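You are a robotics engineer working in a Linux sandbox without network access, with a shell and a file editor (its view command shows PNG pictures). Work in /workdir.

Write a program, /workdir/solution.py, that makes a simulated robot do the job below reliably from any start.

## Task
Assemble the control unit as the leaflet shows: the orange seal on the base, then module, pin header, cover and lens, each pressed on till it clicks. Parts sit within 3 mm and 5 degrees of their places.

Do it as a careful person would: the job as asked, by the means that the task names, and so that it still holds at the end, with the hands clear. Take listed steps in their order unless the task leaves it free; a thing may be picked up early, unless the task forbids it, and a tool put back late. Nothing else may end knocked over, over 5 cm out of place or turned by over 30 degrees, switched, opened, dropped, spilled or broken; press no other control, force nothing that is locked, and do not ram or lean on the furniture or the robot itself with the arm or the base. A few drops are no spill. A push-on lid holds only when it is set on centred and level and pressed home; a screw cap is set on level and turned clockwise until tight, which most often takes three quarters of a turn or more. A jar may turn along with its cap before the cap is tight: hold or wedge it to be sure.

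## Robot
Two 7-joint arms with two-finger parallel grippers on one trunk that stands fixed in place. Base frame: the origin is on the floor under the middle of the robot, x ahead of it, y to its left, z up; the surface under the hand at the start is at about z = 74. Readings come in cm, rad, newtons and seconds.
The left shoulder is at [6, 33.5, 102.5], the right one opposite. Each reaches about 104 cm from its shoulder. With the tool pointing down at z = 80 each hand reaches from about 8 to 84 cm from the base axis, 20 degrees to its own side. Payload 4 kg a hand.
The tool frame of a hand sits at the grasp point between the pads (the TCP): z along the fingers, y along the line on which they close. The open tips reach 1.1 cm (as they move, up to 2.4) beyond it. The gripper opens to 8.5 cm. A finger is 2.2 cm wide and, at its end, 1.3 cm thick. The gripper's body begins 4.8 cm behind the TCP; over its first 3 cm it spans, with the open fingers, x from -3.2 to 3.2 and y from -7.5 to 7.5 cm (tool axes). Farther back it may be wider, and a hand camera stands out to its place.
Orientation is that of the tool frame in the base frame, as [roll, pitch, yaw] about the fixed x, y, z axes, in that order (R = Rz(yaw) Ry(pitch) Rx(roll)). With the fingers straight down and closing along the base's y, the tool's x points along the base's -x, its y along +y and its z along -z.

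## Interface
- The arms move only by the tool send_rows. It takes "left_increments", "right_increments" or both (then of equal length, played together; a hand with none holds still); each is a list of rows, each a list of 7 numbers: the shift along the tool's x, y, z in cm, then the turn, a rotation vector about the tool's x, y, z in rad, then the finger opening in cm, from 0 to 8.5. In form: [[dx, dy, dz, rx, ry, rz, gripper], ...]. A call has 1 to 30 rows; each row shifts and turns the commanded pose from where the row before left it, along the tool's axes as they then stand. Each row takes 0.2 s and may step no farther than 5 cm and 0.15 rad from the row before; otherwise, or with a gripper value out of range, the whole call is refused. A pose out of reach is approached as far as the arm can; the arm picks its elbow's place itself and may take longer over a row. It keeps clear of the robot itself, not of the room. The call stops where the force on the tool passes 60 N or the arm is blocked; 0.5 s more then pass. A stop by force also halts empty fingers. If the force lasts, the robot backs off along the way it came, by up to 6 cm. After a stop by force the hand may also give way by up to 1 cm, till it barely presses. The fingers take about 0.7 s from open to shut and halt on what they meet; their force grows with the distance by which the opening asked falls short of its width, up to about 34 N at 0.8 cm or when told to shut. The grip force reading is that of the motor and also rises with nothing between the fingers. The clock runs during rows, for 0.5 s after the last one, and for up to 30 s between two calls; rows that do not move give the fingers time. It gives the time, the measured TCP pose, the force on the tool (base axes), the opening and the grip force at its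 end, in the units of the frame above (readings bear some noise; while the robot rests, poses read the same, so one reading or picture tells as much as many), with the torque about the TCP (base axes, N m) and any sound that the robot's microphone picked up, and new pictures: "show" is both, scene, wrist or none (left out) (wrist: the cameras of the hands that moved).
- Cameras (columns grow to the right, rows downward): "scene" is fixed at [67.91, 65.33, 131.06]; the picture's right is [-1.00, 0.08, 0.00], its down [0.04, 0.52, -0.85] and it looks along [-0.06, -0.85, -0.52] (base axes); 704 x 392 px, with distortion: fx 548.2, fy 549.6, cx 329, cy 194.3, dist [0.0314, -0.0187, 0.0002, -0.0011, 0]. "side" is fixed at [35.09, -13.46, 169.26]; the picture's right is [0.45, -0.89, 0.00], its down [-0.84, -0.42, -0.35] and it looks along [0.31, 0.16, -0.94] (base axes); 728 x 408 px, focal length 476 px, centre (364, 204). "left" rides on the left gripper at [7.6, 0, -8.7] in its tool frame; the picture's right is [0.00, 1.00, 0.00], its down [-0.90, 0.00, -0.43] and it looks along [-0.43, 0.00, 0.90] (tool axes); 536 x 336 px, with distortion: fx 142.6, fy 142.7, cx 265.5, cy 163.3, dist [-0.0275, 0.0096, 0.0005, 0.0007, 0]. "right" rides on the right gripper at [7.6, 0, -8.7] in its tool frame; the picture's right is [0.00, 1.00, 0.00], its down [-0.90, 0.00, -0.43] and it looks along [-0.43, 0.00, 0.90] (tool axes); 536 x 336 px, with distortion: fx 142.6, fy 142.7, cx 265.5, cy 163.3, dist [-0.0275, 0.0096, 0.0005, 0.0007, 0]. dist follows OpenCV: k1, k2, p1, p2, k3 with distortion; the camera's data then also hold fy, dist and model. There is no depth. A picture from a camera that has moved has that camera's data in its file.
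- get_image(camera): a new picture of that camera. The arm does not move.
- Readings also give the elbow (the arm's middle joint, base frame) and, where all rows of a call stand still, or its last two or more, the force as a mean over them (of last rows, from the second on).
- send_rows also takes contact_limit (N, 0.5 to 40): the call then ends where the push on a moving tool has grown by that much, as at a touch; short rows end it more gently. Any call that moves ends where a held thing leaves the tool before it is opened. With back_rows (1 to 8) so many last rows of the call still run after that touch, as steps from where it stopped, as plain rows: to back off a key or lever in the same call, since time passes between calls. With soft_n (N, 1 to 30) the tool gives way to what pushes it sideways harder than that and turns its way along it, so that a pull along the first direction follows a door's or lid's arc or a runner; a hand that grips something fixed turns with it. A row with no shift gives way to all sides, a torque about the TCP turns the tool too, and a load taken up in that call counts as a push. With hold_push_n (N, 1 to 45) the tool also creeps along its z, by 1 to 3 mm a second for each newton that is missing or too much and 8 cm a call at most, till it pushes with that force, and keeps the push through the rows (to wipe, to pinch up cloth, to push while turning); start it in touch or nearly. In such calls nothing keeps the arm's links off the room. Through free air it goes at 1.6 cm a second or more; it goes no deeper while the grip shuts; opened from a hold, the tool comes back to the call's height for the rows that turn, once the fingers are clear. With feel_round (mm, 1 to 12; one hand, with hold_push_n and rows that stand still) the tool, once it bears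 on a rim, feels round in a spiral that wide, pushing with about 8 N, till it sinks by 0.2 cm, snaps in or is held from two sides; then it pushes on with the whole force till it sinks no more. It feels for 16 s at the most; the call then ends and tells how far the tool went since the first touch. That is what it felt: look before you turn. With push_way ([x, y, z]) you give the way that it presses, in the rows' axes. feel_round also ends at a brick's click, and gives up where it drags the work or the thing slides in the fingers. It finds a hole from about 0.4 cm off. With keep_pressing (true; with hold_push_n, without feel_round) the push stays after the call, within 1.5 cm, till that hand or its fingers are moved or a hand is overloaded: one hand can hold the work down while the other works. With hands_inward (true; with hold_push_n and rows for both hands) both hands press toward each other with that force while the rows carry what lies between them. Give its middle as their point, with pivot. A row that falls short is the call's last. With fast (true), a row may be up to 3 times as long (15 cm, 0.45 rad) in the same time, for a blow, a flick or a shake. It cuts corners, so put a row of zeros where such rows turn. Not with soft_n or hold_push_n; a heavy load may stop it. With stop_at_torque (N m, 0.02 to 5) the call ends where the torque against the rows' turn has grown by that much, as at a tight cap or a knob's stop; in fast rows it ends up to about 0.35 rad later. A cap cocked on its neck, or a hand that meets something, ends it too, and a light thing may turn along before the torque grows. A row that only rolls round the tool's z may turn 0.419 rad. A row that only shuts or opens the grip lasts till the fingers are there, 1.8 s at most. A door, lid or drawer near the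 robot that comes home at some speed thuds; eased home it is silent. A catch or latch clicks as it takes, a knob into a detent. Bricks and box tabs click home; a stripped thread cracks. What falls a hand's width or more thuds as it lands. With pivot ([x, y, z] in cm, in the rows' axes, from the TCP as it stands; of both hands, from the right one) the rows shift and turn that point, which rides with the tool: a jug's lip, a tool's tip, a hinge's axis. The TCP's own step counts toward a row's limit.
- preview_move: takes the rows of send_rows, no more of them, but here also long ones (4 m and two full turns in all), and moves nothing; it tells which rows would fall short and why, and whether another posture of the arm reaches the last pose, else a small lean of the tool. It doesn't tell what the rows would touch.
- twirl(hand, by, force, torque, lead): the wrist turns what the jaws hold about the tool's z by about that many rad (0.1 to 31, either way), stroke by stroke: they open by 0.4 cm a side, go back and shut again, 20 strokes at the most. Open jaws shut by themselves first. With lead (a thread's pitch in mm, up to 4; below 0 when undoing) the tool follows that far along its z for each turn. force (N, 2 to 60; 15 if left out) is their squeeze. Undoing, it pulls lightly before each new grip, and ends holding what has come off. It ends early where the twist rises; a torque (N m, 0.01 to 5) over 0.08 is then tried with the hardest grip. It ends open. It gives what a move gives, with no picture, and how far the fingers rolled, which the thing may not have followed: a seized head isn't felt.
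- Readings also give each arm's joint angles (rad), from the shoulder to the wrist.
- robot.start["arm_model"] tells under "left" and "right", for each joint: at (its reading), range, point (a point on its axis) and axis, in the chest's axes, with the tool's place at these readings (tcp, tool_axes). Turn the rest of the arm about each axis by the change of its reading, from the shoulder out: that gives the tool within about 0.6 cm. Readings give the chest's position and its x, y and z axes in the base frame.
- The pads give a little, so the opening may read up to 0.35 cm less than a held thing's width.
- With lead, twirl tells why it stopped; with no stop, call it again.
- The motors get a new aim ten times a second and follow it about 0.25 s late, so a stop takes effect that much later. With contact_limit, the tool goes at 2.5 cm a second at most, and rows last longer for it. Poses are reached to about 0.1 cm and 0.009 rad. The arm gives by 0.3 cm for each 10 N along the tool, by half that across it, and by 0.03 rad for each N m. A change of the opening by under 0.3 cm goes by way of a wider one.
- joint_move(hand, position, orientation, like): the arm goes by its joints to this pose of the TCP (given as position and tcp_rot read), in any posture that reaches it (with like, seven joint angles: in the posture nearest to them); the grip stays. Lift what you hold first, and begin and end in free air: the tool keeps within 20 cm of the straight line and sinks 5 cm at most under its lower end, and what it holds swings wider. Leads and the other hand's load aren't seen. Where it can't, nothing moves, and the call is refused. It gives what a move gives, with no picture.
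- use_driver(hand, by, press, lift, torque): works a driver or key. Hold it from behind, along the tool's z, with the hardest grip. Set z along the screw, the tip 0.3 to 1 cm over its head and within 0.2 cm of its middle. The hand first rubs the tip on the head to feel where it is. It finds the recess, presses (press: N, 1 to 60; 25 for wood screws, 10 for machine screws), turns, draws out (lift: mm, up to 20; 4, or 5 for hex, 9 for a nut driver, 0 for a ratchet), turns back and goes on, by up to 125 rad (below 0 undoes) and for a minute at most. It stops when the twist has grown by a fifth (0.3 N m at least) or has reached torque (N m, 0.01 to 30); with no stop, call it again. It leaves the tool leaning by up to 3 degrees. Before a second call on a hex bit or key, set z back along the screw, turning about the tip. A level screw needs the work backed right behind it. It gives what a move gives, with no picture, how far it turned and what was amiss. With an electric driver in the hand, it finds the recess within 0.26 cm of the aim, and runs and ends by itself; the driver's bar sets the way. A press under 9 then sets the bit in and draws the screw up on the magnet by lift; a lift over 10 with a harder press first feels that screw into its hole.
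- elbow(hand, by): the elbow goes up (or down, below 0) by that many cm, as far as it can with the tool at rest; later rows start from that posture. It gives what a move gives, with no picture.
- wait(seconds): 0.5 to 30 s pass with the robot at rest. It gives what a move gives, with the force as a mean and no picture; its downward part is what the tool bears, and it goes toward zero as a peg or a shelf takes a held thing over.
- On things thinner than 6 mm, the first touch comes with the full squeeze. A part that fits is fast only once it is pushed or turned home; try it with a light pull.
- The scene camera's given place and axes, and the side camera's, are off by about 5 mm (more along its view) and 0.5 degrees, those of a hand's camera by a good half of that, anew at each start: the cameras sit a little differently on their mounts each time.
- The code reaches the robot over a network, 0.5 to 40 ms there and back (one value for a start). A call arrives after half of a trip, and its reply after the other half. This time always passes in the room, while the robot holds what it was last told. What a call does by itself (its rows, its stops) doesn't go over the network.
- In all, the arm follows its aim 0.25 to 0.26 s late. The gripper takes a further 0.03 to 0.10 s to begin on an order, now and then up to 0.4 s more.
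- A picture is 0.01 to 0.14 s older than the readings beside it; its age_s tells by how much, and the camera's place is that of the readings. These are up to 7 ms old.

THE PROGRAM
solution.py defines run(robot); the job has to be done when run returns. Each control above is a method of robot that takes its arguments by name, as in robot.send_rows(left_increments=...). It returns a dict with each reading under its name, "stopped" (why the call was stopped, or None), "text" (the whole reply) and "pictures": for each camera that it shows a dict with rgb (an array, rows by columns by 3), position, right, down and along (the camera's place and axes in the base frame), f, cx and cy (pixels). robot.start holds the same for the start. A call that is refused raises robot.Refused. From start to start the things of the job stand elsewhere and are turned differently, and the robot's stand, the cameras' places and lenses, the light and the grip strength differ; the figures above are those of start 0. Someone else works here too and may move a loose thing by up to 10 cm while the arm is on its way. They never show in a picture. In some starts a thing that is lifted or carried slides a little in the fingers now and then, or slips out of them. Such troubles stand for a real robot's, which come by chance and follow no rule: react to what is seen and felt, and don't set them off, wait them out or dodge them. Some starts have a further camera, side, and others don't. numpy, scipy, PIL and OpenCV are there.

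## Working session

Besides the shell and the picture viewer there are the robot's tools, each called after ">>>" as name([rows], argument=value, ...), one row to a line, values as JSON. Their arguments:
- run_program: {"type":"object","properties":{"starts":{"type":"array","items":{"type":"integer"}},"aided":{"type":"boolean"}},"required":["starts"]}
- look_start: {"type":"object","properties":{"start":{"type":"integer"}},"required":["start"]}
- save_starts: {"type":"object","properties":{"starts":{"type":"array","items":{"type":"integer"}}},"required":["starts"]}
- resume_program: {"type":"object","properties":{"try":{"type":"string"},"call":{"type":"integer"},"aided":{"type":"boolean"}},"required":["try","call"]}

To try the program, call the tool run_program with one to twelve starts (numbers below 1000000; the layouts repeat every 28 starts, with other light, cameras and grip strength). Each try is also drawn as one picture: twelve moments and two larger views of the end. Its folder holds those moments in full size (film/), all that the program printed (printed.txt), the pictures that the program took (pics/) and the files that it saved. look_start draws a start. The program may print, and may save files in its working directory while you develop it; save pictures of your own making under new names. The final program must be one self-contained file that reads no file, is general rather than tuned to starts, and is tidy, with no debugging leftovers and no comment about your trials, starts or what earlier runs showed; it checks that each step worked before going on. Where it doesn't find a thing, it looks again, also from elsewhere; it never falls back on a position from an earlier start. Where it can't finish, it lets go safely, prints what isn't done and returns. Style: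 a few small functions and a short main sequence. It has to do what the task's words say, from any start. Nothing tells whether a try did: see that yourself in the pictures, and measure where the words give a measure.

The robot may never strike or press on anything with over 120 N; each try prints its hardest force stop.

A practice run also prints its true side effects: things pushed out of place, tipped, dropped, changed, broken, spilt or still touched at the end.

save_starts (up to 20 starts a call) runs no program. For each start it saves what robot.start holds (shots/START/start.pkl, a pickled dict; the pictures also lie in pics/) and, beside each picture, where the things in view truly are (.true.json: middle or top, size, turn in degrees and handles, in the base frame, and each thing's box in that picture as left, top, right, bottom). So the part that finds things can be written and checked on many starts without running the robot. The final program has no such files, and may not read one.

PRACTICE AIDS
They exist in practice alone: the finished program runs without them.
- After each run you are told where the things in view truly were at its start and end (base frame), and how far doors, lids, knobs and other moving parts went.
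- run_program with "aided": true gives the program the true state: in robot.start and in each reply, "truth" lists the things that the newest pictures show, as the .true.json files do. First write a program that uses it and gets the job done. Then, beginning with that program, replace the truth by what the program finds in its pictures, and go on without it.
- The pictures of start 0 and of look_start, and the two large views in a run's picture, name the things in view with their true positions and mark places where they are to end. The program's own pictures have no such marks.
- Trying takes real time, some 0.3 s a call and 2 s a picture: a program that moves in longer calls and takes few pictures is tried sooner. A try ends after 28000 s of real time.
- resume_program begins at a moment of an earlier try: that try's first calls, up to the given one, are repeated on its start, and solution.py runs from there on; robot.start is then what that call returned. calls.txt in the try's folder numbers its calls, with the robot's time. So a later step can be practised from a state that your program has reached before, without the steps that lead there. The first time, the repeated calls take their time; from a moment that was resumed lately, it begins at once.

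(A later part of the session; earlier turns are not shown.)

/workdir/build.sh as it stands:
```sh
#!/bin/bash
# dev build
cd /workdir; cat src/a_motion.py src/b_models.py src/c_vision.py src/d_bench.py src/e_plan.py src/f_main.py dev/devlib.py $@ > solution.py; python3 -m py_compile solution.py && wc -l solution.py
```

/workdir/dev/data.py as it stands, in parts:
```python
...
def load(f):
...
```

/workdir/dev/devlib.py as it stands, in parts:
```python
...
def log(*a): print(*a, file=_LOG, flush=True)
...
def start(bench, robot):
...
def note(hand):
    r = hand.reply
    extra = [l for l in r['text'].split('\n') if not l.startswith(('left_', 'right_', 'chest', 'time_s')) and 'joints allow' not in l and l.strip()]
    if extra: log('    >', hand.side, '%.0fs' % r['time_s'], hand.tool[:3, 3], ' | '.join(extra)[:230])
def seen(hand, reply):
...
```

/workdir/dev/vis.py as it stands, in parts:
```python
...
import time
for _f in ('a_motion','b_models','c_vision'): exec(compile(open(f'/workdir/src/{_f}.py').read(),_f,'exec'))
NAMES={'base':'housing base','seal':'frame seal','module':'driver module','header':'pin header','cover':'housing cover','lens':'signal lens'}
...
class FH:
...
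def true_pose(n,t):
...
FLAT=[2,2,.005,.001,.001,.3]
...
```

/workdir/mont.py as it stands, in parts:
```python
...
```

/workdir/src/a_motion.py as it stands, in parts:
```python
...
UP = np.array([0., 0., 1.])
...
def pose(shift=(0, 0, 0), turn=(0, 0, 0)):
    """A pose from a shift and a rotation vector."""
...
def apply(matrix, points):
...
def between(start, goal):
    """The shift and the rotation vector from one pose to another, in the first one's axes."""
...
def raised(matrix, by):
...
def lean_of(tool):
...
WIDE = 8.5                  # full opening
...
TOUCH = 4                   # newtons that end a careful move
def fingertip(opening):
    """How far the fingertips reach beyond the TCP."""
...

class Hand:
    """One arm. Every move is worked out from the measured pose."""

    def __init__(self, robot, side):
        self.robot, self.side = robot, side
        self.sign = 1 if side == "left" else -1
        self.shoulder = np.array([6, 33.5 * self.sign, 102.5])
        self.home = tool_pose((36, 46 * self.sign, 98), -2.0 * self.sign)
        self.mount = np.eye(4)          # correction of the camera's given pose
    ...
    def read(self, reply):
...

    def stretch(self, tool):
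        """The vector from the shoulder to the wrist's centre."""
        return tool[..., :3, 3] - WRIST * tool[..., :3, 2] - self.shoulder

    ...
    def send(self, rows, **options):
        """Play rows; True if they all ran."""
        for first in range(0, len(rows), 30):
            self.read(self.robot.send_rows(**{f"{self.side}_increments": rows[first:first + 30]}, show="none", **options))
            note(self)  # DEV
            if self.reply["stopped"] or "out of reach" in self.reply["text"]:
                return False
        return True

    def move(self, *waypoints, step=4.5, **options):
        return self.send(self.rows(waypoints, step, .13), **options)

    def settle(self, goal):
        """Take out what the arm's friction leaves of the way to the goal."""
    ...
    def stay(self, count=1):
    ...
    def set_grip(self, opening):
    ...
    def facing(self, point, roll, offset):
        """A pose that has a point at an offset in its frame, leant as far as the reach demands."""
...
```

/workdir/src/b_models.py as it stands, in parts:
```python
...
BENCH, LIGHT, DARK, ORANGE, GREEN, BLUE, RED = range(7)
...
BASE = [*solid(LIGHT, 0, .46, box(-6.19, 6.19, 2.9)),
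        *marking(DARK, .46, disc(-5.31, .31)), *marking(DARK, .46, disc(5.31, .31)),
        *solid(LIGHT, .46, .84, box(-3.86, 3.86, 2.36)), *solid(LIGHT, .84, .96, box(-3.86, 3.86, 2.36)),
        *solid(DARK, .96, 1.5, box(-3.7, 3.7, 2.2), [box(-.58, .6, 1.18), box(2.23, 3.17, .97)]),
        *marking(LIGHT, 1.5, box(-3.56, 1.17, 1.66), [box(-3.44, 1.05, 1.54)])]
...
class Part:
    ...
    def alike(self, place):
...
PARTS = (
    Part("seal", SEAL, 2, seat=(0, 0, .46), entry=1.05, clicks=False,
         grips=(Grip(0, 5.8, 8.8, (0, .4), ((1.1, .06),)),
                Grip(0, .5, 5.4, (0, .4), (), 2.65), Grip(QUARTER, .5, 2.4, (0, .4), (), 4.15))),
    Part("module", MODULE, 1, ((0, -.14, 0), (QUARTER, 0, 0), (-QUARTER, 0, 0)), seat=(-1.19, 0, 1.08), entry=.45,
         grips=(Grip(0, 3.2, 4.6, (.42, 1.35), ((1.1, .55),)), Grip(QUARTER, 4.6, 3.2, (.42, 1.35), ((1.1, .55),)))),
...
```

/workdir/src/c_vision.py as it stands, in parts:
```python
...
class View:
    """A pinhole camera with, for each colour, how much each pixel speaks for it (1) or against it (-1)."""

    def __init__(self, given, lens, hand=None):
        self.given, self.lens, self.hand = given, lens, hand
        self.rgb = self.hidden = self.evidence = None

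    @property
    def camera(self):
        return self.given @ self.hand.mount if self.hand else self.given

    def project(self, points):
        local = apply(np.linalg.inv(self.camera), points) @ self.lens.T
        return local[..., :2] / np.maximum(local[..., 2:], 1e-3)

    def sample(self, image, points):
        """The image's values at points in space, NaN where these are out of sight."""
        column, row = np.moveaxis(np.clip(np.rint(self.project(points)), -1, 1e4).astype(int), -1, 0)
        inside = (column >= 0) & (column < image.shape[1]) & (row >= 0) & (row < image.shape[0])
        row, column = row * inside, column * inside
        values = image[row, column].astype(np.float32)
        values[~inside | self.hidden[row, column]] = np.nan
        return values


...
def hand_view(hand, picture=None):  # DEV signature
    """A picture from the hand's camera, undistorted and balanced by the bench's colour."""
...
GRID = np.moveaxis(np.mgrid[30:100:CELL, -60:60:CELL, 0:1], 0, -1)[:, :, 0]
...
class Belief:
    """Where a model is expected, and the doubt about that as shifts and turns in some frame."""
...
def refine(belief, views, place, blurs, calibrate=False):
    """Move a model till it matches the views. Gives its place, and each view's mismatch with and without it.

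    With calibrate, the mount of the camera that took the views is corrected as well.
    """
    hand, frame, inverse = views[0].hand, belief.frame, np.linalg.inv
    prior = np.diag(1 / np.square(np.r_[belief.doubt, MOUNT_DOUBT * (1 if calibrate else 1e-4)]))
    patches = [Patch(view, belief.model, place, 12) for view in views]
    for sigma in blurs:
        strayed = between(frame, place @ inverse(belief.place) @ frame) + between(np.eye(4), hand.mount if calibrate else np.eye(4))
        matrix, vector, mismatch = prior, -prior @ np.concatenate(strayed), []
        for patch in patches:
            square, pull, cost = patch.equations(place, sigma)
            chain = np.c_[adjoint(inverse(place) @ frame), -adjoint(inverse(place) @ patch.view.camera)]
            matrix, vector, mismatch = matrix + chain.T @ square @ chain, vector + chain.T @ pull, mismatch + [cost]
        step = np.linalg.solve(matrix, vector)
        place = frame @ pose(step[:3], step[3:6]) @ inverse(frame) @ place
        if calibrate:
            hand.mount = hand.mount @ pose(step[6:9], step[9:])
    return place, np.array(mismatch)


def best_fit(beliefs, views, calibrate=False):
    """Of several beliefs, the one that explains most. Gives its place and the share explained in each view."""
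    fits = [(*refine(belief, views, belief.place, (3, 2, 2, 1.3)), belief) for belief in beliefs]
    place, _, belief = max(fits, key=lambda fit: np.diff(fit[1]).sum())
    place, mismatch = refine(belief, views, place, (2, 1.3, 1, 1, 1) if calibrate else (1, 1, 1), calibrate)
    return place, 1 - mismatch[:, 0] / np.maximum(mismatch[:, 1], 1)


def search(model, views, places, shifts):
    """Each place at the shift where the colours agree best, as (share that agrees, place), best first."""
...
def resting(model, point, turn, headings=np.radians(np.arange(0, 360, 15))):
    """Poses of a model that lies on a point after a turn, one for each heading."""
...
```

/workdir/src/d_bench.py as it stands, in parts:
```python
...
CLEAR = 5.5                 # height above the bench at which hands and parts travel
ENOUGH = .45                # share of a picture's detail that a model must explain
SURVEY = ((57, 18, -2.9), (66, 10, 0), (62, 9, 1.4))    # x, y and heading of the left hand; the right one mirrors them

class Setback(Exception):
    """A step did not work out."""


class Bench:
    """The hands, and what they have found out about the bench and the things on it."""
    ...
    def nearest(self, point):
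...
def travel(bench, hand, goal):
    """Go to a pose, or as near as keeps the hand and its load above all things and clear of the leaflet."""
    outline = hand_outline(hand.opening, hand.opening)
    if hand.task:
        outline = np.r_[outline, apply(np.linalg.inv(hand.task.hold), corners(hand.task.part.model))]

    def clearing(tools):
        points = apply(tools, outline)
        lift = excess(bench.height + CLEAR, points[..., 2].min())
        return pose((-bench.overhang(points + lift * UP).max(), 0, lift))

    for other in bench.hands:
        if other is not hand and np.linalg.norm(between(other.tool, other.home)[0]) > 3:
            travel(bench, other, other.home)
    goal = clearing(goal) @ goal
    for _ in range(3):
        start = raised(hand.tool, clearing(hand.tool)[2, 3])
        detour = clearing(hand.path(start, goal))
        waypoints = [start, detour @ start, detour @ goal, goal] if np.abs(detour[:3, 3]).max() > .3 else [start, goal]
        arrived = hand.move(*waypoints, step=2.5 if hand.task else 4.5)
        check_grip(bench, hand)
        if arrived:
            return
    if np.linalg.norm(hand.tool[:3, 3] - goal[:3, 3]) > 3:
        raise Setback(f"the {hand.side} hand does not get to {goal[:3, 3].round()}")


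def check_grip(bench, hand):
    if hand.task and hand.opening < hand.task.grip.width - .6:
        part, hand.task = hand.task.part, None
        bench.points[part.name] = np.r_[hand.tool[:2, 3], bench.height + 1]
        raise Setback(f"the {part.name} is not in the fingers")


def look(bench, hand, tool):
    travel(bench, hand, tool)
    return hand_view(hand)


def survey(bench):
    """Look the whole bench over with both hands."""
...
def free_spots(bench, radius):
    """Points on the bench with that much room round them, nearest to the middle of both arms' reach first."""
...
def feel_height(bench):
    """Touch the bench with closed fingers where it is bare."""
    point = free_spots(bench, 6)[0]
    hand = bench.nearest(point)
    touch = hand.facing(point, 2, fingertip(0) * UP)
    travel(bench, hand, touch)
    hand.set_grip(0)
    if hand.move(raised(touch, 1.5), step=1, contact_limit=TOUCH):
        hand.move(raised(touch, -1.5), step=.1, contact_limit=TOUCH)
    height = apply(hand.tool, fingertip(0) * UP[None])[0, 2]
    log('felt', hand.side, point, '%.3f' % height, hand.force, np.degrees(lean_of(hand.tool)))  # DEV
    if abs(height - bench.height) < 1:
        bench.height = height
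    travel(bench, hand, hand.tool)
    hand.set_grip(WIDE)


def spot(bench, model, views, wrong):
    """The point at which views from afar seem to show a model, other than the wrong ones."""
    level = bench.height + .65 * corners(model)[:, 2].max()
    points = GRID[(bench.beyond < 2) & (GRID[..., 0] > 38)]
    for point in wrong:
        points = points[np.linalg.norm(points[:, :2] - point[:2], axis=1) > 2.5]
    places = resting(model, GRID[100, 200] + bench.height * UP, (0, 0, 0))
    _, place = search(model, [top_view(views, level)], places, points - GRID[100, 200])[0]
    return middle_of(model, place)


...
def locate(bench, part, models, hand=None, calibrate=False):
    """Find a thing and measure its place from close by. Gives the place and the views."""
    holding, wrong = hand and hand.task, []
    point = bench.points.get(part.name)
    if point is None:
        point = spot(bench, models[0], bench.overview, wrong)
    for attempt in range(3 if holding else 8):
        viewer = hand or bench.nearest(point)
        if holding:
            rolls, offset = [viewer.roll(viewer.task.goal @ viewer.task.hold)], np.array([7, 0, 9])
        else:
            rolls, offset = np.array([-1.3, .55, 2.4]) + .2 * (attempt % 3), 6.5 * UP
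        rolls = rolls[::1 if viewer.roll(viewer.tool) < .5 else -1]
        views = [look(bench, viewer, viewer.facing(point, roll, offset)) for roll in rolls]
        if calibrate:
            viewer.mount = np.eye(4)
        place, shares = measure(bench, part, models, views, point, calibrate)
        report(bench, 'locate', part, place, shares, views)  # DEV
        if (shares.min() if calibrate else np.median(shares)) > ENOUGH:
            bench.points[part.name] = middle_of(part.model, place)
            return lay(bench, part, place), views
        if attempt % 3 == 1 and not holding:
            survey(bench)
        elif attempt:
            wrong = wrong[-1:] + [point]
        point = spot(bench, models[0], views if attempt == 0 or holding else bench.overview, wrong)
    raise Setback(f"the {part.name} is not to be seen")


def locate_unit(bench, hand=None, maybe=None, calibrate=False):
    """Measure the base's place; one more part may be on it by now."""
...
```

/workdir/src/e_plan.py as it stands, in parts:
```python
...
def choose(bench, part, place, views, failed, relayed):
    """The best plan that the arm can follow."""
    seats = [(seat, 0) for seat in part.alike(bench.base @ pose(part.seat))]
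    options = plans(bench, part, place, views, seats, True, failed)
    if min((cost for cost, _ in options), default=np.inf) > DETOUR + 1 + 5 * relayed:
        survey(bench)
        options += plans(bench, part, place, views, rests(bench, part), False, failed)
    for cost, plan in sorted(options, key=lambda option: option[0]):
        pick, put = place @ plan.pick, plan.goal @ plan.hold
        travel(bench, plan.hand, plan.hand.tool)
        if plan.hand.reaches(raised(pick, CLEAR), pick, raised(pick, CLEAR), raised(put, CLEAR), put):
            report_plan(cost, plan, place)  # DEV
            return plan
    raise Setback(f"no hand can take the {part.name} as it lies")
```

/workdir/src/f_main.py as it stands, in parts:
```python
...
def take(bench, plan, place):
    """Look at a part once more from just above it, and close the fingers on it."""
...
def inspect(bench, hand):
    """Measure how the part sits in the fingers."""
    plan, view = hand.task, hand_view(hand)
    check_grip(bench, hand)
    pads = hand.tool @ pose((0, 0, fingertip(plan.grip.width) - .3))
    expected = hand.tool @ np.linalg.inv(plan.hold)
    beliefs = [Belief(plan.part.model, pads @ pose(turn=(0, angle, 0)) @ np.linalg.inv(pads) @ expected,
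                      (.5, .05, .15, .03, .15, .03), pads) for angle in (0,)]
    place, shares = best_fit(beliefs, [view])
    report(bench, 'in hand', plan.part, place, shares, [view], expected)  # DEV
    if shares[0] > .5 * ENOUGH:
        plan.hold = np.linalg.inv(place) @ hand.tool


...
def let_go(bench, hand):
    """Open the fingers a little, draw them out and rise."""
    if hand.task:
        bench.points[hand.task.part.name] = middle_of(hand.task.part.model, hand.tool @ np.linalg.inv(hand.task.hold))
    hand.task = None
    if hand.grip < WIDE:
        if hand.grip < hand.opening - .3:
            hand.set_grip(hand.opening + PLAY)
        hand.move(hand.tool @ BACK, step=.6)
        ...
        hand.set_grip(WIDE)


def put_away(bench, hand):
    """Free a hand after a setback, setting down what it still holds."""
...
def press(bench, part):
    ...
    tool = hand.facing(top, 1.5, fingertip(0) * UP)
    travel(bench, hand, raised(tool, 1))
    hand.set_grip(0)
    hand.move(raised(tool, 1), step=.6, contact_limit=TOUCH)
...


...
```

>>> run_program(starts=[0,6,20,25], aided=true)

```text
start 0: the program ran to its end; ended at 212 s after 157 calls; force stops 0; side effects: none; picture: runs/013_start0/film.png
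truly, at the start (base frame, cm): housing base middle [56.0, -11.0, 74.7], turned -93.0 degrees; frame seal middle [50.5, 2.8, 74.2], turned 130.0 degrees; driver module middle [65.2, 2.8, 74.8], turned 156.0 degrees; pin header middle [60.0, 15.6, 76.8], turned 126.0 degrees; housing cover middle [71.9, -7.7, 75.5], turned 113.0 degrees; signal lens middle [49.1, -7.5, 74.8], turned -137.0 degrees; seal rest middle [56.5, 13.0, 74.5], turned -90.0 degrees; header stand middle [68.5, 14.0, 74.6], turned -90.0 degrees; lens stand middle [69.5, -24.0, 74.6], turned -90.0 degrees
truly, at the end (base frame, cm): housing base middle [55.9, -10.9, 74.7], turned -93.0 degrees; frame seal middle [55.9, -10.0, 75.2], turned 86.0 degrees; driver module middle [65.2, 2.8, 74.8], turned 156.0 degrees; pin header middle [60.0, 15.6, 76.8], turned 126.0 degrees; housing cover middle [71.9, -7.7, 75.5], turned 113.0 degrees; signal lens middle [49.1, -7.5, 74.8], turned -137.0 degrees; seal rest middle [56.5, 13.0, 74.5], turned -90.0 degrees; lens stand middle [69.5, -24.0, 74.6], turned -90.0 degrees; header stand middle [68.5, 14.0, 74.6], turned -90.0 degrees; control unit leaflet middle [93.4, -3.1, 87.3], turned -107.0 degrees
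DEV CRASH

start 6: the program ran to its end; ended at 137 s after 70 calls; force stops 0; side effects: none; picture: runs/013_start6/film.png
truly, at the start (base frame, cm): housing base middle [57.9, -5.2, 74.7], turned 177.0 degrees; frame seal middle [58.7, 23.6, 74.2], turned 163.0 degrees; driver module middle [49.3, 11.3, 74.8], turned 91.0 degrees; pin header middle [67.7, -13.2, 75.8], turned -87.0 degrees; housing cover middle [75.3, -4.2, 75.5], turned -133.0 degrees; signal lens middle [54.0, -16.3, 74.8], turned -62.0 degrees; seal rest middle [56.5, 13.0, 74.5], turned -90.0 degrees; header stand middle [68.5, 14.0, 74.6], turned -90.0 degrees; lens stand middle [69.5, -24.0, 74.6], turned -90.0 degrees
truly, at the end (base frame, cm): housing base middle [57.9, -5.2, 74.7], turned 177.0 degrees; frame seal middle [58.6, 23.3, 74.2], turned 162.0 degrees; driver module middle [49.3, 11.3, 74.8], turned 91.0 degrees; pin header middle [67.7, -13.2, 75.8], turned -87.0 degrees; housing cover middle [75.3, -4.2, 75.5], turned -133.0 degrees; signal lens middle [54.0, -16.3, 74.8], turned -62.0 degrees; lens stand middle [69.5, -24.0, 74.6], turned -90.0 degrees; header stand middle [68.5, 14.0, 74.6], turned -90.0 degrees; seal rest middle [56.5, 13.0, 74.5], turned -90.0 degrees; control unit leaflet middle [95.0, -9.8, 87.3], turned -83.0 degrees
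DEV CRASH

start 20: the program ran to its end; ended at 212 s after 107 calls; force stops 0; side effects: none; picture: runs/013_start20/film.png
truly, at the start (base frame, cm): housing base middle [61.6, -2.6, 74.7], turned 168.0 degrees; frame seal middle [48.6, -4.7, 74.2], turned -104.0 degrees; driver module middle [76.8, -7.1, 74.8], turned -76.0 degrees; pin header middle [54.7, 5.9, 75.8], turned 141.0 degrees; housing cover middle [60.7, -15.0, 75.5], turned -39.0 degrees; signal lens middle [58.9, -29.0, 74.8], turned -116.0 degrees; seal rest middle [56.5, 13.0, 74.5], turned -90.0 degrees; header stand middle [68.5, 14.0, 74.6], turned -90.0 degrees; lens stand middle [69.5, -24.0, 74.6], turned -90.0 degrees
truly, at the end (base frame, cm): housing base middle [61.6, -2.6, 74.7], turned 168.0 degrees; frame seal middle [48.6, -4.7, 74.2], turned -104.0 degrees; driver module middle [76.8, -7.1, 74.8], turned -76.0 degrees; pin header middle [54.7, 5.9, 75.8], turned 141.0 degrees; housing cover middle [60.7, -15.0, 75.5], turned -39.0 degrees; signal lens middle [58.9, -29.0, 74.8], turned -116.0 degrees; seal rest middle [56.5, 13.0, 74.5], turned -90.0 degrees; header stand middle [68.5, 14.0, 74.6], turned -90.0 degrees
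DEV CRASH

start 25: the program ran to its end; ended at 677 s after 664 calls; force stops 0; side effects: cu seal is still touched; picture: runs/013_start25/film.png
truly, at the start (base frame, cm): housing base middle [56.1, -8.8, 74.7], turned -84.0 degrees; frame seal middle [65.9, 11.5, 74.2], turned 87.0 degrees; driver module middle [62.6, 35.5, 74.8], turned -158.0 degrees; pin header middle [58.3, 5.7, 75.8], turned -64.0 degrees; housing cover middle [63.8, -23.4, 75.5], turned 96.0 degrees; signal lens middle [74.6, 8.4, 74.8], turned -176.0 degrees; seal rest middle [61.5, 23.0, 74.5], turned -90.0 degrees; lens stand middle [74.5, -14.0, 74.6], turned -90.0 degrees; header stand middle [73.5, 24.0, 74.6], turned -90.0 degrees
truly, at the end (base frame, cm): housing base middle [55.4, -8.7, 74.7], turned -86.0 degrees; frame seal middle [55.3, -8.7, 76.0], turned 94.0 degrees; driver module middle [62.6, 35.5, 74.8], turned -158.0 degrees; pin header middle [58.3, 5.7, 75.8], turned -64.0 degrees; housing cover middle [63.8, -23.4, 75.5], turned 96.0 degrees; signal lens middle [74.6, 8.4, 74.8], turned -176.0 degrees; lens stand middle [74.5, -14.0, 74.6], turned -90.0 degrees; seal rest middle [61.5, 23.0, 74.5], turned -90.0 degrees; header stand middle [73.5, 24.0, 74.6], turned -90.0 degrees; control unit leaflet middle [95.7, -1.9, 87.3], turned -95.0 degrees
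```

```bash
cd /workdir && for s in 0 6 20 25; do echo == $s; grep -v "^locate  base   . #.. .*share \[0.[5-9].\] " runs/013_start$s/log.txt | grep -v "^  File\|^    [a-z~^]\|^     \|Traceback" | cut -c1-200; done
```

```text
== 0
locate  base   l #8 at [ 55.91 -11.04  74.75] yaw -93 tilt 0.0 share [0.79 0.73 0.81] | err [-0.09 -0.04  0.04] yaw -0 true tilt 0
locate  base   r #11 at [ 55.93 -10.94  74.75] yaw -93 tilt 0.0 share [0.83 0.83 0.8 ] | err [-0.07  0.06  0.04] yaw -0 true tilt 0
locate  seal   l #14 at [50.44  2.71 74.23] yaw 130 tilt 0.1 share [0.9  0.94 0.94] | err [-0.06 -0.09  0.03] yaw -0 true tilt 0
PLAN seal cost 0.00 left width 5.8 hold [0.   0.   1.99] lean 0/0 roll 0.3/0.9 direct True  [103s real]
hover   seal   l #15 at [50.44  2.73 74.2 ] yaw 130 tilt 0.1 share [0.94] | err [-0.06 -0.07 -0.  ] yaw -0 true tilt 0
  took 5.78 [ 0.03 -0.07  0.03] [ 0.3 -0.4  0.3]
in hand seal   l #17 at [56.3  -3.96 81.84] yaw -93 tilt 1.0 share [0.74] | err [-0.1  -0.06 -0.06] yaw -1 true tilt 0 | vs expected [-0.04 -0.06 -0.04] [0.3 0.9 0.2]
TRIAL (0, 0, 0) at [-0.01  0.03  0.01] [-0.   0.2 -0.2] force [-0.45  0.87  3.6 ] torque [-0.03  0.12 -0.01] [56.0, -11.0, 74.8] 1 [74.5, 75.0] [56.0, -11.0, 74.7]
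TRIAL (0.06, 0, 0) at [0.14 0.01 0.51] [0.1 0.2 0. ] force [-0.37 -0.42  4.6 ] torque [-0.12  0.17  0.03] [56.0, -11.1, 75.3] 1 [75.0, 75.5] [56.0, -11.0, 74.7]
TRIAL (-0.06, 0, 0) at [-0.09 -0.01 -0.03] [-0.2  0.4  0.3] force [0.74 0.95 4.3 ] torque [-0.13  0.06 -0.  ] [56.0, -10.9, 74.7] 0 [74.5, 74.9] [56.0, -11.0, 74.7]
    > left 212s [56.4  -7.75 82.52] stopped in row 5 (left hand): the held thing left the tool; the commanded pose is now the measured one
<run_path>.Setback: the seal is not in the fingers

END real 220s cpu 21s sim 212s pictures 20
== 6
locate  base   l #8 at [57.9  -5.05 74.75] yaw 176 tilt 0.1 share [0.71 0.74 0.86] | err [0.   0.15 0.04] yaw -1 true tilt 0
locate  base   r #11 at [57.94 -5.15 74.75] yaw 177 tilt 0.0 share [0.72 0.8  0.77] | err [0.04 0.05 0.04] yaw -0 true tilt 0
locate  seal   l #14 at [58.71 23.68 74.2 ] yaw 163 tilt 0.5 share [0.9  0.87 0.94] | err [ 0.01  0.08 -0.  ] yaw 0 true tilt 0
PLAN seal cost 0.00 left width 5.8 hold [0.   0.   1.99] lean 0/0 roll 0.1/2.6 direct True  [101s real]
hover   seal   l #15 at [58.74 23.65 74.2 ] yaw 163 tilt 0.1 share [0.89] | err [0.04 0.05 0.  ] yaw 0 true tilt 0
  took 5.78 [ 0.02  0.03 -0.01] [-0.7  0.1  0.3]
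    > left 132s [58.78 23.68 77.18] stopped in row 4 (left hand): the held thing left the tool; the commanded pose is now the measured one
<run_path>.Setback: the seal is not in the fingers

END real 121s cpu 16s sim 137s pictures 16
== 20
locate  base   l #8 at [61.63 -2.54 74.75] yaw 168 tilt 0.0 share [0.7  0.78 0.8 ] | err [0.03 0.06 0.04] yaw 0 true tilt 0
locate  base   r #11 at [62.19 -2.33 74.75] yaw 168 tilt 0.1 share [0.21 0.8  0.06] | err [0.59 0.27 0.04] yaw 0 true tilt 0
locate  base   r #14 at [62.12 -2.34 74.75] yaw 168 tilt 0.0 share [0.11 0.78 0.19] | err [0.52 0.26 0.04] yaw 0 true tilt 0
locate  base   r #23 at [61.97 -2.37 74.75] yaw 168 tilt 0.1 share [0.09 0.77 0.2 ] | err [0.37 0.23 0.04] yaw -0 true tilt 0
locate  base   r #26 at [ 38.88 -61.08  74.75] yaw 91 tilt 0.0 share [-0.05  0.06 -0.1 ] | err [-22.72 -58.48   0.04] yaw -77 true tilt 0
    > right 186s [39.27 46.27 83.13] right hand out of reach, approached as far as the arm can: row 25 (row 25: the arm would meet the other arm; short by 1.2 cm and 0.017 rad)
    > right 186s [39.23 46.31 83.23] right hand out of reach, approached as far as the arm can: row 2 (row 2: the arm would meet the other arm; short by 1.2 cm and 0.035 rad)
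    > right 187s [39.24 46.31 83.23] right hand out of reach, approached as far as the arm can: row 1 (row 1: the arm would meet the other arm; short by 0.4 cm and 0.0 rad)
    > right 194s [41.11 45.98 83.5 ] right hand out of reach, approached as far as the arm can: row 8 (row 8: the arm would meet the other arm; short by 0.1 cm and 0.122 rad)
    > right 194s [41.11 46.03 83.49] right hand out of reach, approached as far as the arm can: row 2 (row 2: the arm would meet the other arm; short by 0.3 cm and 0.14 rad)
    > right 195s [41.11 46.03 83.49] right hand out of reach, approached as far as the arm can: row 2 (row 2: the arm would meet the other arm; short by 0.3 cm and 0.14 rad)
    > right 197s [41.1  46.03 83.48] right hand out of reach, approached as far as the arm can: row 2 (row 2: the arm would meet the other arm; short by 0.5 cm and 0.0 rad)
    > right 198s [41.1  46.03 83.48] right hand out of reach, approached as far as the arm can: row 2 (row 2: the arm would meet the other arm; short by 0.5 cm and 0.0 rad)
    > right 199s [41.09 46.03 83.48] right hand out of reach, approached as far as the arm can: row 2 (row 2: the arm would meet the other arm; short by 0.5 cm and 0.0 rad)
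locate  base   r #29 at [39.78 49.98 74.75] yaw 90 tilt 0.0 share [0.32 0.14 0.14] | err [-21.82  52.58   0.04] yaw -78 true tilt 0
  [Previous line repeated 983 more times]
RecursionError: maximum recursion depth exceeded

END real 209s cpu 33s sim 212s pictures 31
== 25
locate  base   l #8 at [56.03 -8.71 74.75] yaw -84 tilt 0.0 share [0.79 0.78 0.77] | err [-0.07  0.09  0.04] yaw -0 true tilt 0
locate  base   r #11 at [56.11 -8.71 74.75] yaw -85 tilt 0.0 share [0.82 0.82 0.82] | err [0.01 0.09 0.04] yaw -1 true tilt 0
locate  seal   l #14 at [65.81 11.55 74.21] yaw 87 tilt 0.1 share [0.93 0.93 0.92] | err [-0.09  0.05  0.01] yaw -0 true tilt 0
PLAN seal cost 0.00 left width 5.8 hold [0.   0.   1.99] lean 0/0 roll 1.3/0.8 direct True  [104s real]
hover   seal   l #15 at [65.81 11.54 74.2 ] yaw 87 tilt 0.2 share [0.94] | err [-0.09  0.04 -0.  ] yaw -0 true tilt 0
  took 5.76 [ 0.03 -0.06 -0.01] [-0.5 -0.5 -0.1]
in hand seal   l #17 at [55.26 -1.58 81.6 ] yaw -85 tilt 1.2 share [0.75] | err [-0.04  0.12 -0.1 ] yaw 0 true tilt 1 | vs expected [-0.11 -0.04 -0.06] [-0.2  0.9  0.1]
TRIAL (0, 0, 0) at [0.16 0.05 0.52] [-0.3  0.1 -0.2] force [ 0.15 -1.62  3.7 ] torque [-0.1   0.09 -0.03] [56.1, -9.0, 75.3] 1 [75.0, 75.5] [56.1, -8.8, 74.7]
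TRIAL (0.06, 0, 0) at [0.11 0.02 0.5 ] [ 0.   0.1 -0. ] force [-0.65  0.56  3.2 ] torque [-0.09  0.17  0.  ] [56.1, -9.0, 75.2] 1 [75.0, 75.5] [56.1, -8.8, 74.7]
TRIAL (-0.06, 0, 0) at [-0.12 -0.02 -0.03] [-0.4 -0.1  0.2] force [-0.91 -0.02  3.6 ] torque [-0.09  0.15 -0.02] [56.0, -8.7, 74.7] 0 [74.5, 74.9] [56.1, -8.8, 74.7]
TRIAL (0.12, 0, 0) at [0.15 0.05 0.44] [-0.1  0.4  0.1] force [ 0.76 -0.47  3.2 ] torque [-0.09  0.13  0.04] [56.1, -8.9, 75.2] 1 [74.9, 75.5] [56.1, -8.8, 74.7]
TRIAL (-0.12, 0, 0) at [-0.08  0.06 -0.04] [-0.2 -0.   0.1] force [ 0.05 -0.51  3.4 ] torque [-0.13  0.15  0.02] [56.1, -8.7, 74.7] 1 [74.5, 75.0] [56.1, -8.7, 74.7]
TRIAL (0.18, 0, 0) at [0.17 0.01 0.31] [ 0.   0.4 -0.1] force [-0.68  1.27  4.3 ] torque [-0.12  0.15 -0.09] [56.1, -8.9, 75.1] 2 [74.7, 75.5] [56.1, -8.7, 74.7]
TRIAL (-0.18, 0, 0) at [-0.04  0.08  0.04] [-0.5 -0.3  0.2] force [ 0.18 -0.22  3.1 ] torque [-0.02 -0.16  0.01] [56.1, -8.7, 74.8] 1 [74.5, 75.1] [56.1, -8.7, 74.7]
TRIAL (0, 0.06, 0) at [-0.09  0.1   0.01] [-0.1 -0.   0.1] force [ 0.68 -0.26  3.6 ] torque [-0.06 -0.14  0.02] [56.1, -8.6, 74.8] 1 [74.5, 75.1] [56.0, -8.7, 74.7]
TRIAL (0, -0.06, 0) at [ 0.08 -0.06 -0.06] [ 0.  -0.4 -0.2] force [-1.8   0.05  4.5 ] torque [-0.16 -0.18 -0.05] [55.9, -8.7, 74.7] 0 [74.5, 75.0] [55.9, -8.6, 74.7]
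TRIAL (0, 0.12, 0) at [0.07 0.04 0.35] [ 0.1  0.1 -0.2] force [0.32 0.28 4.3 ] torque [0.   0.15 0.03] [55.8, -8.7, 75.1] 1 [74.8, 75.4] [55.8, -8.6, 74.7]
TRIAL (0, -0.12, 0) at [ 0.07 -0.06 -0.06] [-0.2 -0.2 -0. ] force [-1.1  -0.02  4.6 ] torque [-0.03 -0.08  0.01] [55.7, -8.7, 74.7] 1 [74.5, 75.0] [55.8, -8.6, 74.7]
TRIAL (0, 0.18, 0) at [0.01 0.24 0.46] [ 0.  -0.  -0.1] force [-0.36 -0.98  4.1 ] torque [-0.06 -0.13 -0.04] [55.8, -8.7, 75.2] 1 [75.0, 75.5] [55.7, -8.6, 74.7]
TRIAL (0, -0.18, 0) at [ 0.05 -0.18  0.39] [-0.1  0.  -0. ] force [-0.26 -0.89  3.3 ] torque [-0.    0.09 -0.02] [55.5, -8.7, 75.2] 0 [75.0, 75.4] [55.6, -8.6, 74.7]
TRIAL (0, 0, 1) at [-0.   -0.12  0.37] [0.2 0.  1.2] force [ 1.78 -0.41  3.3 ] torque [ 0.05 -0.07 -0.04] [55.4, -8.7, 75.2] 1 [74.9, 75.4] [55.5, -8.6, 74.7]
TRIAL (0, 0, -1) at [0.08 0.07 0.4 ] [-0.1  0.1 -0.8] force [0.01 0.2  3.9 ] torque [0.01 0.09 0.05] [55.5, -8.7, 75.2] 0 [75.0, 75.4] [55.5, -8.6, 74.7]
TRIAL (0, 0, 2) at [-0.01 -0.03  0.32] [0.2 0.2 2.2] force [ 0.67 -1.95  5.1 ] torque [0.07 0.15 0.01] [55.4, -8.7, 75.1] 1 [74.8, 75.4] [55.5, -8.6, 74.7]
TRIAL (0, 0, -2) at [ 0.1  -0.08  0.39] [ 0.1 -0.2 -2.2] force [ 0.87 -1.68  5.7 ] torque [-0.01  0.05  0.06] [55.3, -8.7, 75.2] 1 [74.9, 75.4] [55.3, -8.6, 74.7]
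TRIAL (0, 0, 0) at [ 0.1   0.16 -0.05] [ 0.2 -0.  -0.2] force [-1.05 -0.63  4.1 ] torque [-0.18 -0.04 -0.03] [55.4, -8.7, 74.8] 1 [74.5, 75.0] [55.4, -8.7, 74.7]
END real 790s cpu 45s sim 677s pictures 35
```

```bash
cd /workdir && cat >> dev/vis.py <<'EOF'

def rec(run):
    P,R=pickle.load(open(f'/workdir/runs/{run}/rec.pkl','rb'))
    for d in P: d['pic']['rgb']=cv2.imdecode(d['pic']['rgb'],1)
    return P,R
def rviews(P,r,mount=None):
    h=FH();h.mount=r['mount'] if mount is None else mount;h.balance=np.ones(3);vs=[]
    for d in P[r['last']+1-r['n']:r['last']+1]:
        h.tool=d['tool'];h.grip=d['grip'];vs.append(hand_view(h,d['pic']))
    return vs
EOF
cat > /tmp/t6.py <<'EOF'
exec(open('/workdir/dev/vis.py').read())
P,R=rec('013_start20');SH=np.mgrid[-3:3.01:.15,-3:3.01:.15,0:.1:.5].reshape(3,-1).T
for r in R[1:4]:
    vs=rviews(P,r,np.eye(4));h=vs[0].hand;t=P[r['last']]['truth']['housing base']
    f=search(BASE,vs,resting(BASE,np.r_[t['centre'][:2],74],(0,0,0)),SH);T=true_pose('base',t)
    b=Belief(BASE,f[0][1],FLAT);pl=b.place;print('start',between(T,pl))
    for s in (4,4,3,3,2,2,1.3,1,1):
        pl,mm=refine(b,vs,pl,(s,),True);m=between(np.eye(4),h.mount);print(s,m[0],np.degrees(m[1]),between(T,pl)[0],1-mm[:,0]/mm[:,1])
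EOF
OMP_NUM_THREADS=1 python3 /tmp/t6.py
```

```text
start (array([-0.38, -0.39,  0.  ]), array([ 0.  ,  0.  , -0.05]))
4 [-0.22  0.28 -0.11] [-0.1   0.04  0.06] [-0.29 -0.15 -0.  ] [0.45 0.69 0.32]
4 [-0.38  0.5   0.02] [0.09 0.19 0.17] [-0.16 -0.02 -0.  ] [0.65 0.86 0.7 ]
3 [-0.39  0.46  0.01] [-0.04  0.19  0.17] [-0.12 -0.02 -0.  ] [0.72 0.87 0.85]
3 [-0.38  0.44 -0.02] [-0.08  0.18  0.17] [-0.12 -0.02 -0.  ] [0.72 0.89 0.86]
2 [-0.34  0.43 -0.06] [-0.13  0.03  0.1 ] [-0.11 -0.03 -0.  ] [0.7  0.87 0.85]
2 [-0.33  0.41 -0.06] [-0.18  0.01  0.09] [-0.11 -0.03 -0.  ] [0.7  0.87 0.86]
1.3 [-0.32  0.39 -0.07] [-0.25 -0.06  0.09] [-0.11 -0.03 -0.  ] [0.69 0.84 0.84]
1 [-0.3   0.39 -0.07] [-0.27 -0.1   0.07] [-0.11 -0.03 -0.  ] [0.69 0.81 0.82]
1 [-0.31  0.38 -0.06] [-0.27 -0.07  0.1 ] [-0.11 -0.03 -0.  ] [0.69 0.8  0.82]
start (array([-0.38, -0.39,  0.  ]), array([ 0.  ,  0.  , -0.05]))
4 [-0.29  0.3  -0.02] [-0.08  0.39  0.24] [-0.27 -0.14 -0.  ] [0.33 0.74 0.36]
4 [-0.39  0.47  0.08] [-0.01  0.33  0.24] [-0.16 -0.04 -0.  ] [0.71 0.83 0.6 ]
3 [-0.38  0.46  0.01] [-0.07  0.21  0.17] [-0.12 -0.02 -0.  ] [0.87 0.86 0.71]
3 [-0.37  0.46 -0.01] [-0.04  0.16  0.15] [-0.12 -0.02 -0.  ] [0.89 0.85 0.72]
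2 [-0.34  0.44 -0.04] [-0.11  0.04  0.08] [-0.11 -0.03 -0.  ] [0.87 0.85 0.7 ]
2 [-0.35  0.43 -0.05] [-0.15  0.06  0.1 ] [-0.1  -0.03 -0.  ] [0.88 0.85 0.69]
1.3 [-0.31  0.41 -0.04] [-0.22 -0.06  0.04] [-0.11 -0.03  0.  ] [0.86 0.82 0.69]
1 [-0.31  0.4  -0.04] [-0.24 -0.06  0.04] [-0.11 -0.03 -0.  ] [0.83 0.79 0.69]
1 [-0.31  0.39 -0.05] [-0.28 -0.07  0.04] [-0.1  -0.03 -0.  ] [0.84 0.79 0.7 ]
start (array([-0.56, -0.27,  0.  ]), array([ 0.  ,  0.  , -0.05]))
4 [-0.16  0.23 -0.02] [-0.3   0.05  0.06] [-0.32 -0.11 -0.  ] [0.4  0.67 0.32]
4 [-0.35  0.38  0.07] [-0.28  0.17  0.14] [-0.15 -0.03 -0.  ] [0.69 0.81 0.56]
3 [-0.36  0.4   0.  ] [-0.22  0.1   0.11] [-0.11 -0.03 -0.  ] [0.84 0.84 0.69]
3 [-0.37  0.37  0.  ] [-0.34  0.12  0.12] [-0.11 -0.03 -0.  ] [0.87 0.85 0.69]
2 [-0.33  0.37 -0.01] [-0.35 -0.01  0.04] [-0.11 -0.03 -0.  ] [0.87 0.84 0.68]
2 [-0.34  0.38 -0.02] [-0.33  0.    0.04] [-0.11 -0.03 -0.  ] [0.87 0.83 0.67]
1.3 [-0.34  0.36 -0.02] [-0.37  0.01  0.02] [-0.11 -0.03  0.  ] [0.85 0.8  0.68]
1 [-0.36  0.35 -0.02] [-0.41  0.05  0.04] [-0.11 -0.03 -0.  ] [0.84 0.78 0.67]
1 [-0.35  0.36 -0.03] [-0.38  0.03  0.03] [-0.11 -0.03 -0.  ] [0.85 0.78 0.68]
```

View /workdir/runs/013_start6/film.png

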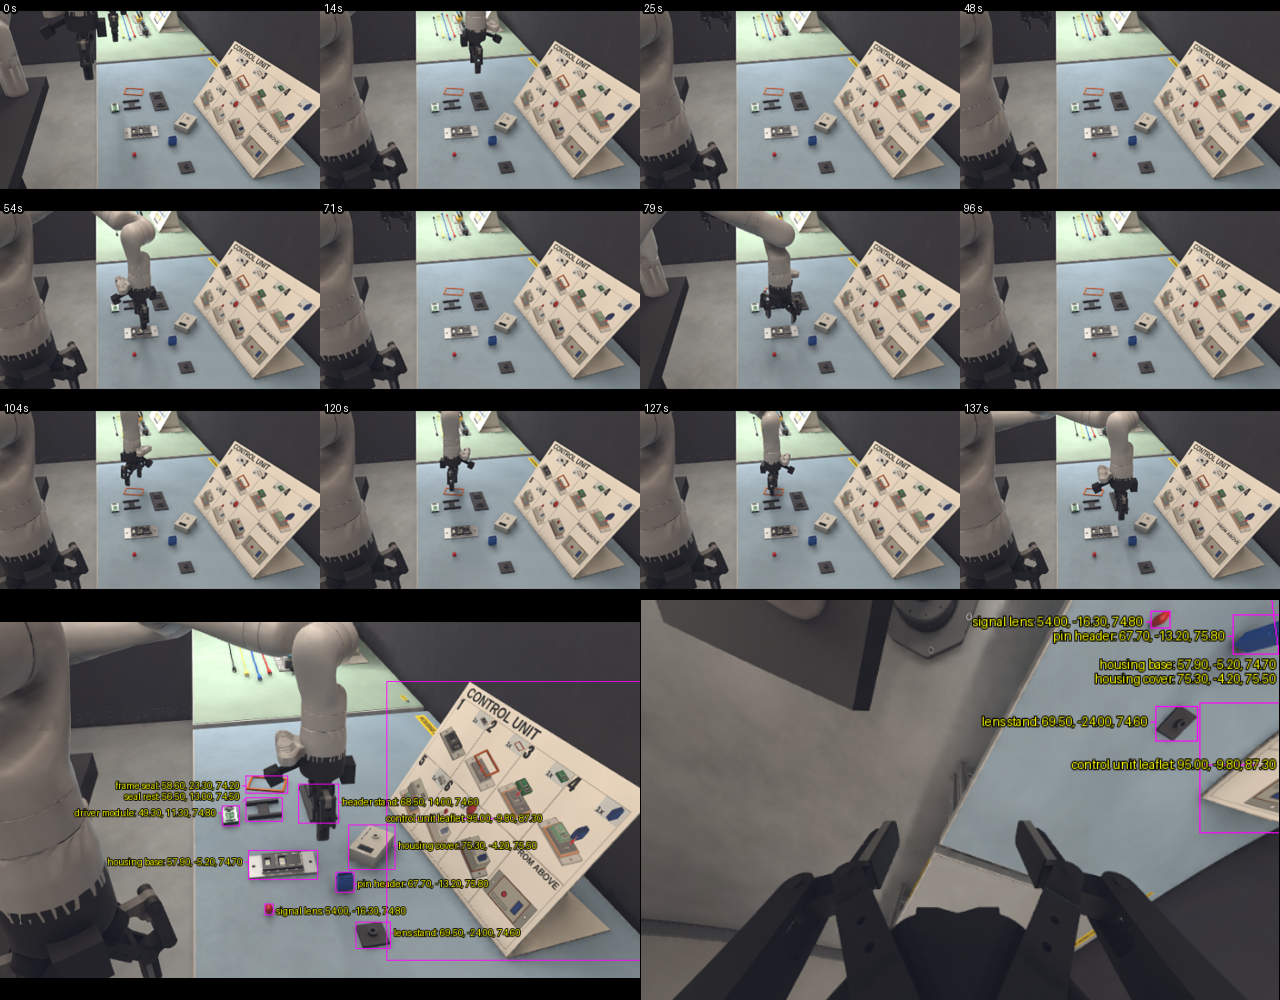

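```bash
cd /workdir && python3 - <<'EOF'
def sub(f,a,b,n=1):
    s=open(f).read(); assert s.count(a)>=1,(f,a); open(f,'w').write(s.replace(a,b))
A,C,D,E,F=['/workdir/src/'+x for x in ('a_motion.py','c_vision.py','d_bench.py','e_plan.py','f_main.py')]
sub(C,'''    place, mismatch = refine(belief, views, place, (2, 1.3, 1, 1, 1) if calibrate else (1, 1, 1), calibrate)
''','''    if calibrate:
        place, _ = refine(belief, views, belief.place, (4, 4, 3, 3, 2, 1.3), calibrate)
    place, mismatch = refine(belief, views, place, (1, 1, 1), calibrate)
''')
sub(D,'''class Setback(Exception):
    """A step did not work out."""


''','')
sub(A,'''class Hand:''','''class Setback(Exception):
    """A step did not work out."""


class Hand:''')
sub(A,'''            note(self)  # DEV
''','''            note(self)  # DEV
            if "left the tool" in self.reply["text"]:
                self.stay(4)
                return False
            if self.task and not self.holding:
                raise Setback(f"the {self.task.part.name} has slipped out of the fingers")
''')
sub(A,'''    def stretch(self, tool):''','''    @property
    def holding(self):
        return self.task and self.opening > self.task.grip.width - .6

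    def stretch(self, tool):''')
sub(D,'''def check_grip(bench, hand):
    if hand.task and hand.opening < hand.task.grip.width - .6:
        part, hand.task = hand.task.part, None
        bench.points[part.name] = np.r_[hand.tool[:2, 3], bench.height + 1]
        raise Setback(f"the {part.name} is not in the fingers")


''','''def call_up(bench, hand):
    """Park the other hand."""
    for other in bench.hands:
        if other is not hand and np.linalg.norm(between(other.tool, other.home)[0]) > 3:
            travel(bench, other, other.home)


''')
sub(D,'''    for other in bench.hands:
        if other is not hand and np.linalg.norm(between(other.tool, other.home)[0]) > 3:
            travel(bench, other, other.home)
    goal = clearing''','''    goal = clearing''')
sub(D,'''        arrived = hand.move(*waypoints, step=2.5 if hand.task else 4.5)
        check_grip(bench, hand)
        if arrived:
''','''        if hand.move(*waypoints, step=2.5 if hand.task else 4.5):
''')
sub(D,'''def look(bench, hand, tool):
''','''def look(bench, hand, tool):
    call_up(bench, hand)
''')
sub(D,'''    point = free_spots(bench, 6)[0]
    hand = bench.nearest(point)
    touch = hand.facing(point, 2, fingertip(0) * UP)
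    travel(bench, hand, touch)
    hand.set_grip(0)
    if hand.move(raised(touch, 1.5), step=1, contact_limit=TOUCH):
        hand.move(raised(touch, -1.5), step=.1, contact_limit=TOUCH)
    height = apply(hand.tool, fingertip(0) * UP[None])[0, 2]
    log('felt', hand.side, point, '%.3f' % height, hand.force, np.degrees(lean_of(hand.tool)))  # DEV
    if abs(height - bench.height) < 1:
        bench.height = height
    travel(bench, hand, hand.tool)
    hand.set_grip(WIDE)
''','''    for _ in range(3):
        point = free_spots(bench, 6)[0]
        hand = bench.nearest(point)
        touch = hand.facing(point, 2, fingertip(0) * UP)
        view = look(bench, hand, touch)
        if np.nanmean(view.sample(view.classes == BENCH, GRID[:17, :17] - GRID[8, 8] + point)) > .97:
            break
        survey(bench)
    hand.set_grip(0)
    if hand.move(raised(touch, 1.2), step=1, contact_limit=TOUCH):
        hand.move(raised(touch, -1.2), step=.1, contact_limit=TOUCH)
    height = apply(hand.tool, fingertip(0) * UP[None])[0, 2]
    log('felt', hand.side, point, '%.3f' % height, hand.force, np.degrees(lean_of(hand.tool)))  # DEV
    if abs(height - bench.height) < 1:
        bench.height = height
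    travel(bench, hand, hand.tool)
    hand.set_grip(WIDE)
''')
sub(D,"    points = GRID[(bench.beyond < 2) & (GRID[..., 0] > 38)]\n","    points = GRID[(bench.beyond < 2) & (GRID[..., 0] > 38) & (np.abs(GRID[..., 1]) < 50)]\n")
sub(D,"ENOUGH = .45 ","ENOUGH = .3  ")
sub(D,"if (shares.min() if calibrate else np.median(shares)) > ENOUGH:","if (shares.min() - .15 if calibrate else np.median(shares)) > ENOUGH:")
sub(E,"        travel(bench, plan.hand, plan.hand.tool)\n","        call_up(bench, plan.hand)\n")
sub(F,"    check_grip(bench, hand)\n    pads","    pads")
sub(F,"        check_grip(bench, hand)\n","")
sub(F,"    if hand.task:\n        plan = hand.task\n","    if hand.holding:\n        plan = hand.task\n")
sub(F,"    travel(bench, hand, raised(tool, 1))\n","    call_up(bench, hand)\n    travel(bench, hand, raised(tool, 1))\n")
EOF
cat > dev/x1.py <<'EOF'
@wrapped
def run(robot):
    bench = Bench(robot); start(bench, robot)
    for hand in bench.hands: hand.move(hand.home)
    survey(bench); feel_height(bench)
    for hand in bench.hands: locate_unit(bench, hand, calibrate=True)
    part = PARTS[0]; rng = np.random.default_rng(int(abs(robot.start['left_position'][0]) * 100))
    hand = None
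    for i in range(14):
      try:
        if hand is None or not hand.task:
            place, views = locate(bench, part, [part.model])
            plan = choose(bench, part, place, views, [], False); hand = plan.hand; take(bench, plan, place)
            locate_unit(bench, hand); inspect(bench, hand)
        elif i % 3 == 0: locate_unit(bench, hand)
        plan.goal = min(part.alike(bench.base @ pose(part.seat)), key=lambda seat: np.linalg.norm(between(seat, plan.goal)[1]))
        x, y, a = rng.uniform(-1, 1, 3) * (.12, .12, 1.2)
        goal = plan.goal @ pose((x, y, 0), np.radians(a) * UP) @ plan.hold
        if hand.tool[2, 3] > goal[2, 3] + 3: travel(bench, hand, goal)
        hand.move(raised(goal, 1.5), step=.6); hand.settle(raised(goal, 1.5))
        mode = ('spiral', 'spiral low')[i % 2]
        n = 28; r = np.linspace(.42, 0, n); ang = np.arange(n) * np.pi / 4
        z = np.linspace(.8, .65, n) if mode == 'spiral' else np.linspace(.8, .35, n)
        hand.move(raised(goal, .8), step=.2)
        ok = hand.move(*[pose((r[k] * np.cos(ang[k]), r[k] * np.sin(ang[k]), z[k])) @ goal for k in range(n)])
        f = hand.force.copy(); mid = between(goal, hand.tool)[0]
        hand.move(hand.tool @ pose((0, 0, 1.1)), step=.1, contact_limit=TOUCH)
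        d = between(plan.goal, hand.tool @ np.linalg.inv(plan.hold))
        log('TRIAL', mode, np.array([x, y, a]), 'after spiral', mid, f, 'at', d[0], np.degrees(d[1]).round(1), 'OK' if d[0][2] < .2 else 'RIDES')
        hand.move(raised(hand.tool, 1.5), step=.4)
      except Setback as e:
        log('SETBACK', e)
        for h in bench.hands: put_away(bench, h)
EOF
sed -i "s/    if extra: log('    >'/    extra = [l.split('; the commanded')[0].replace('the force on the tool changed by as much as was asked', 'touch') for l in extra]\n    if extra: log('    >'/" dev/devlib.py
./build.sh dev/x1.py
```

```text
1163 solution.py
```

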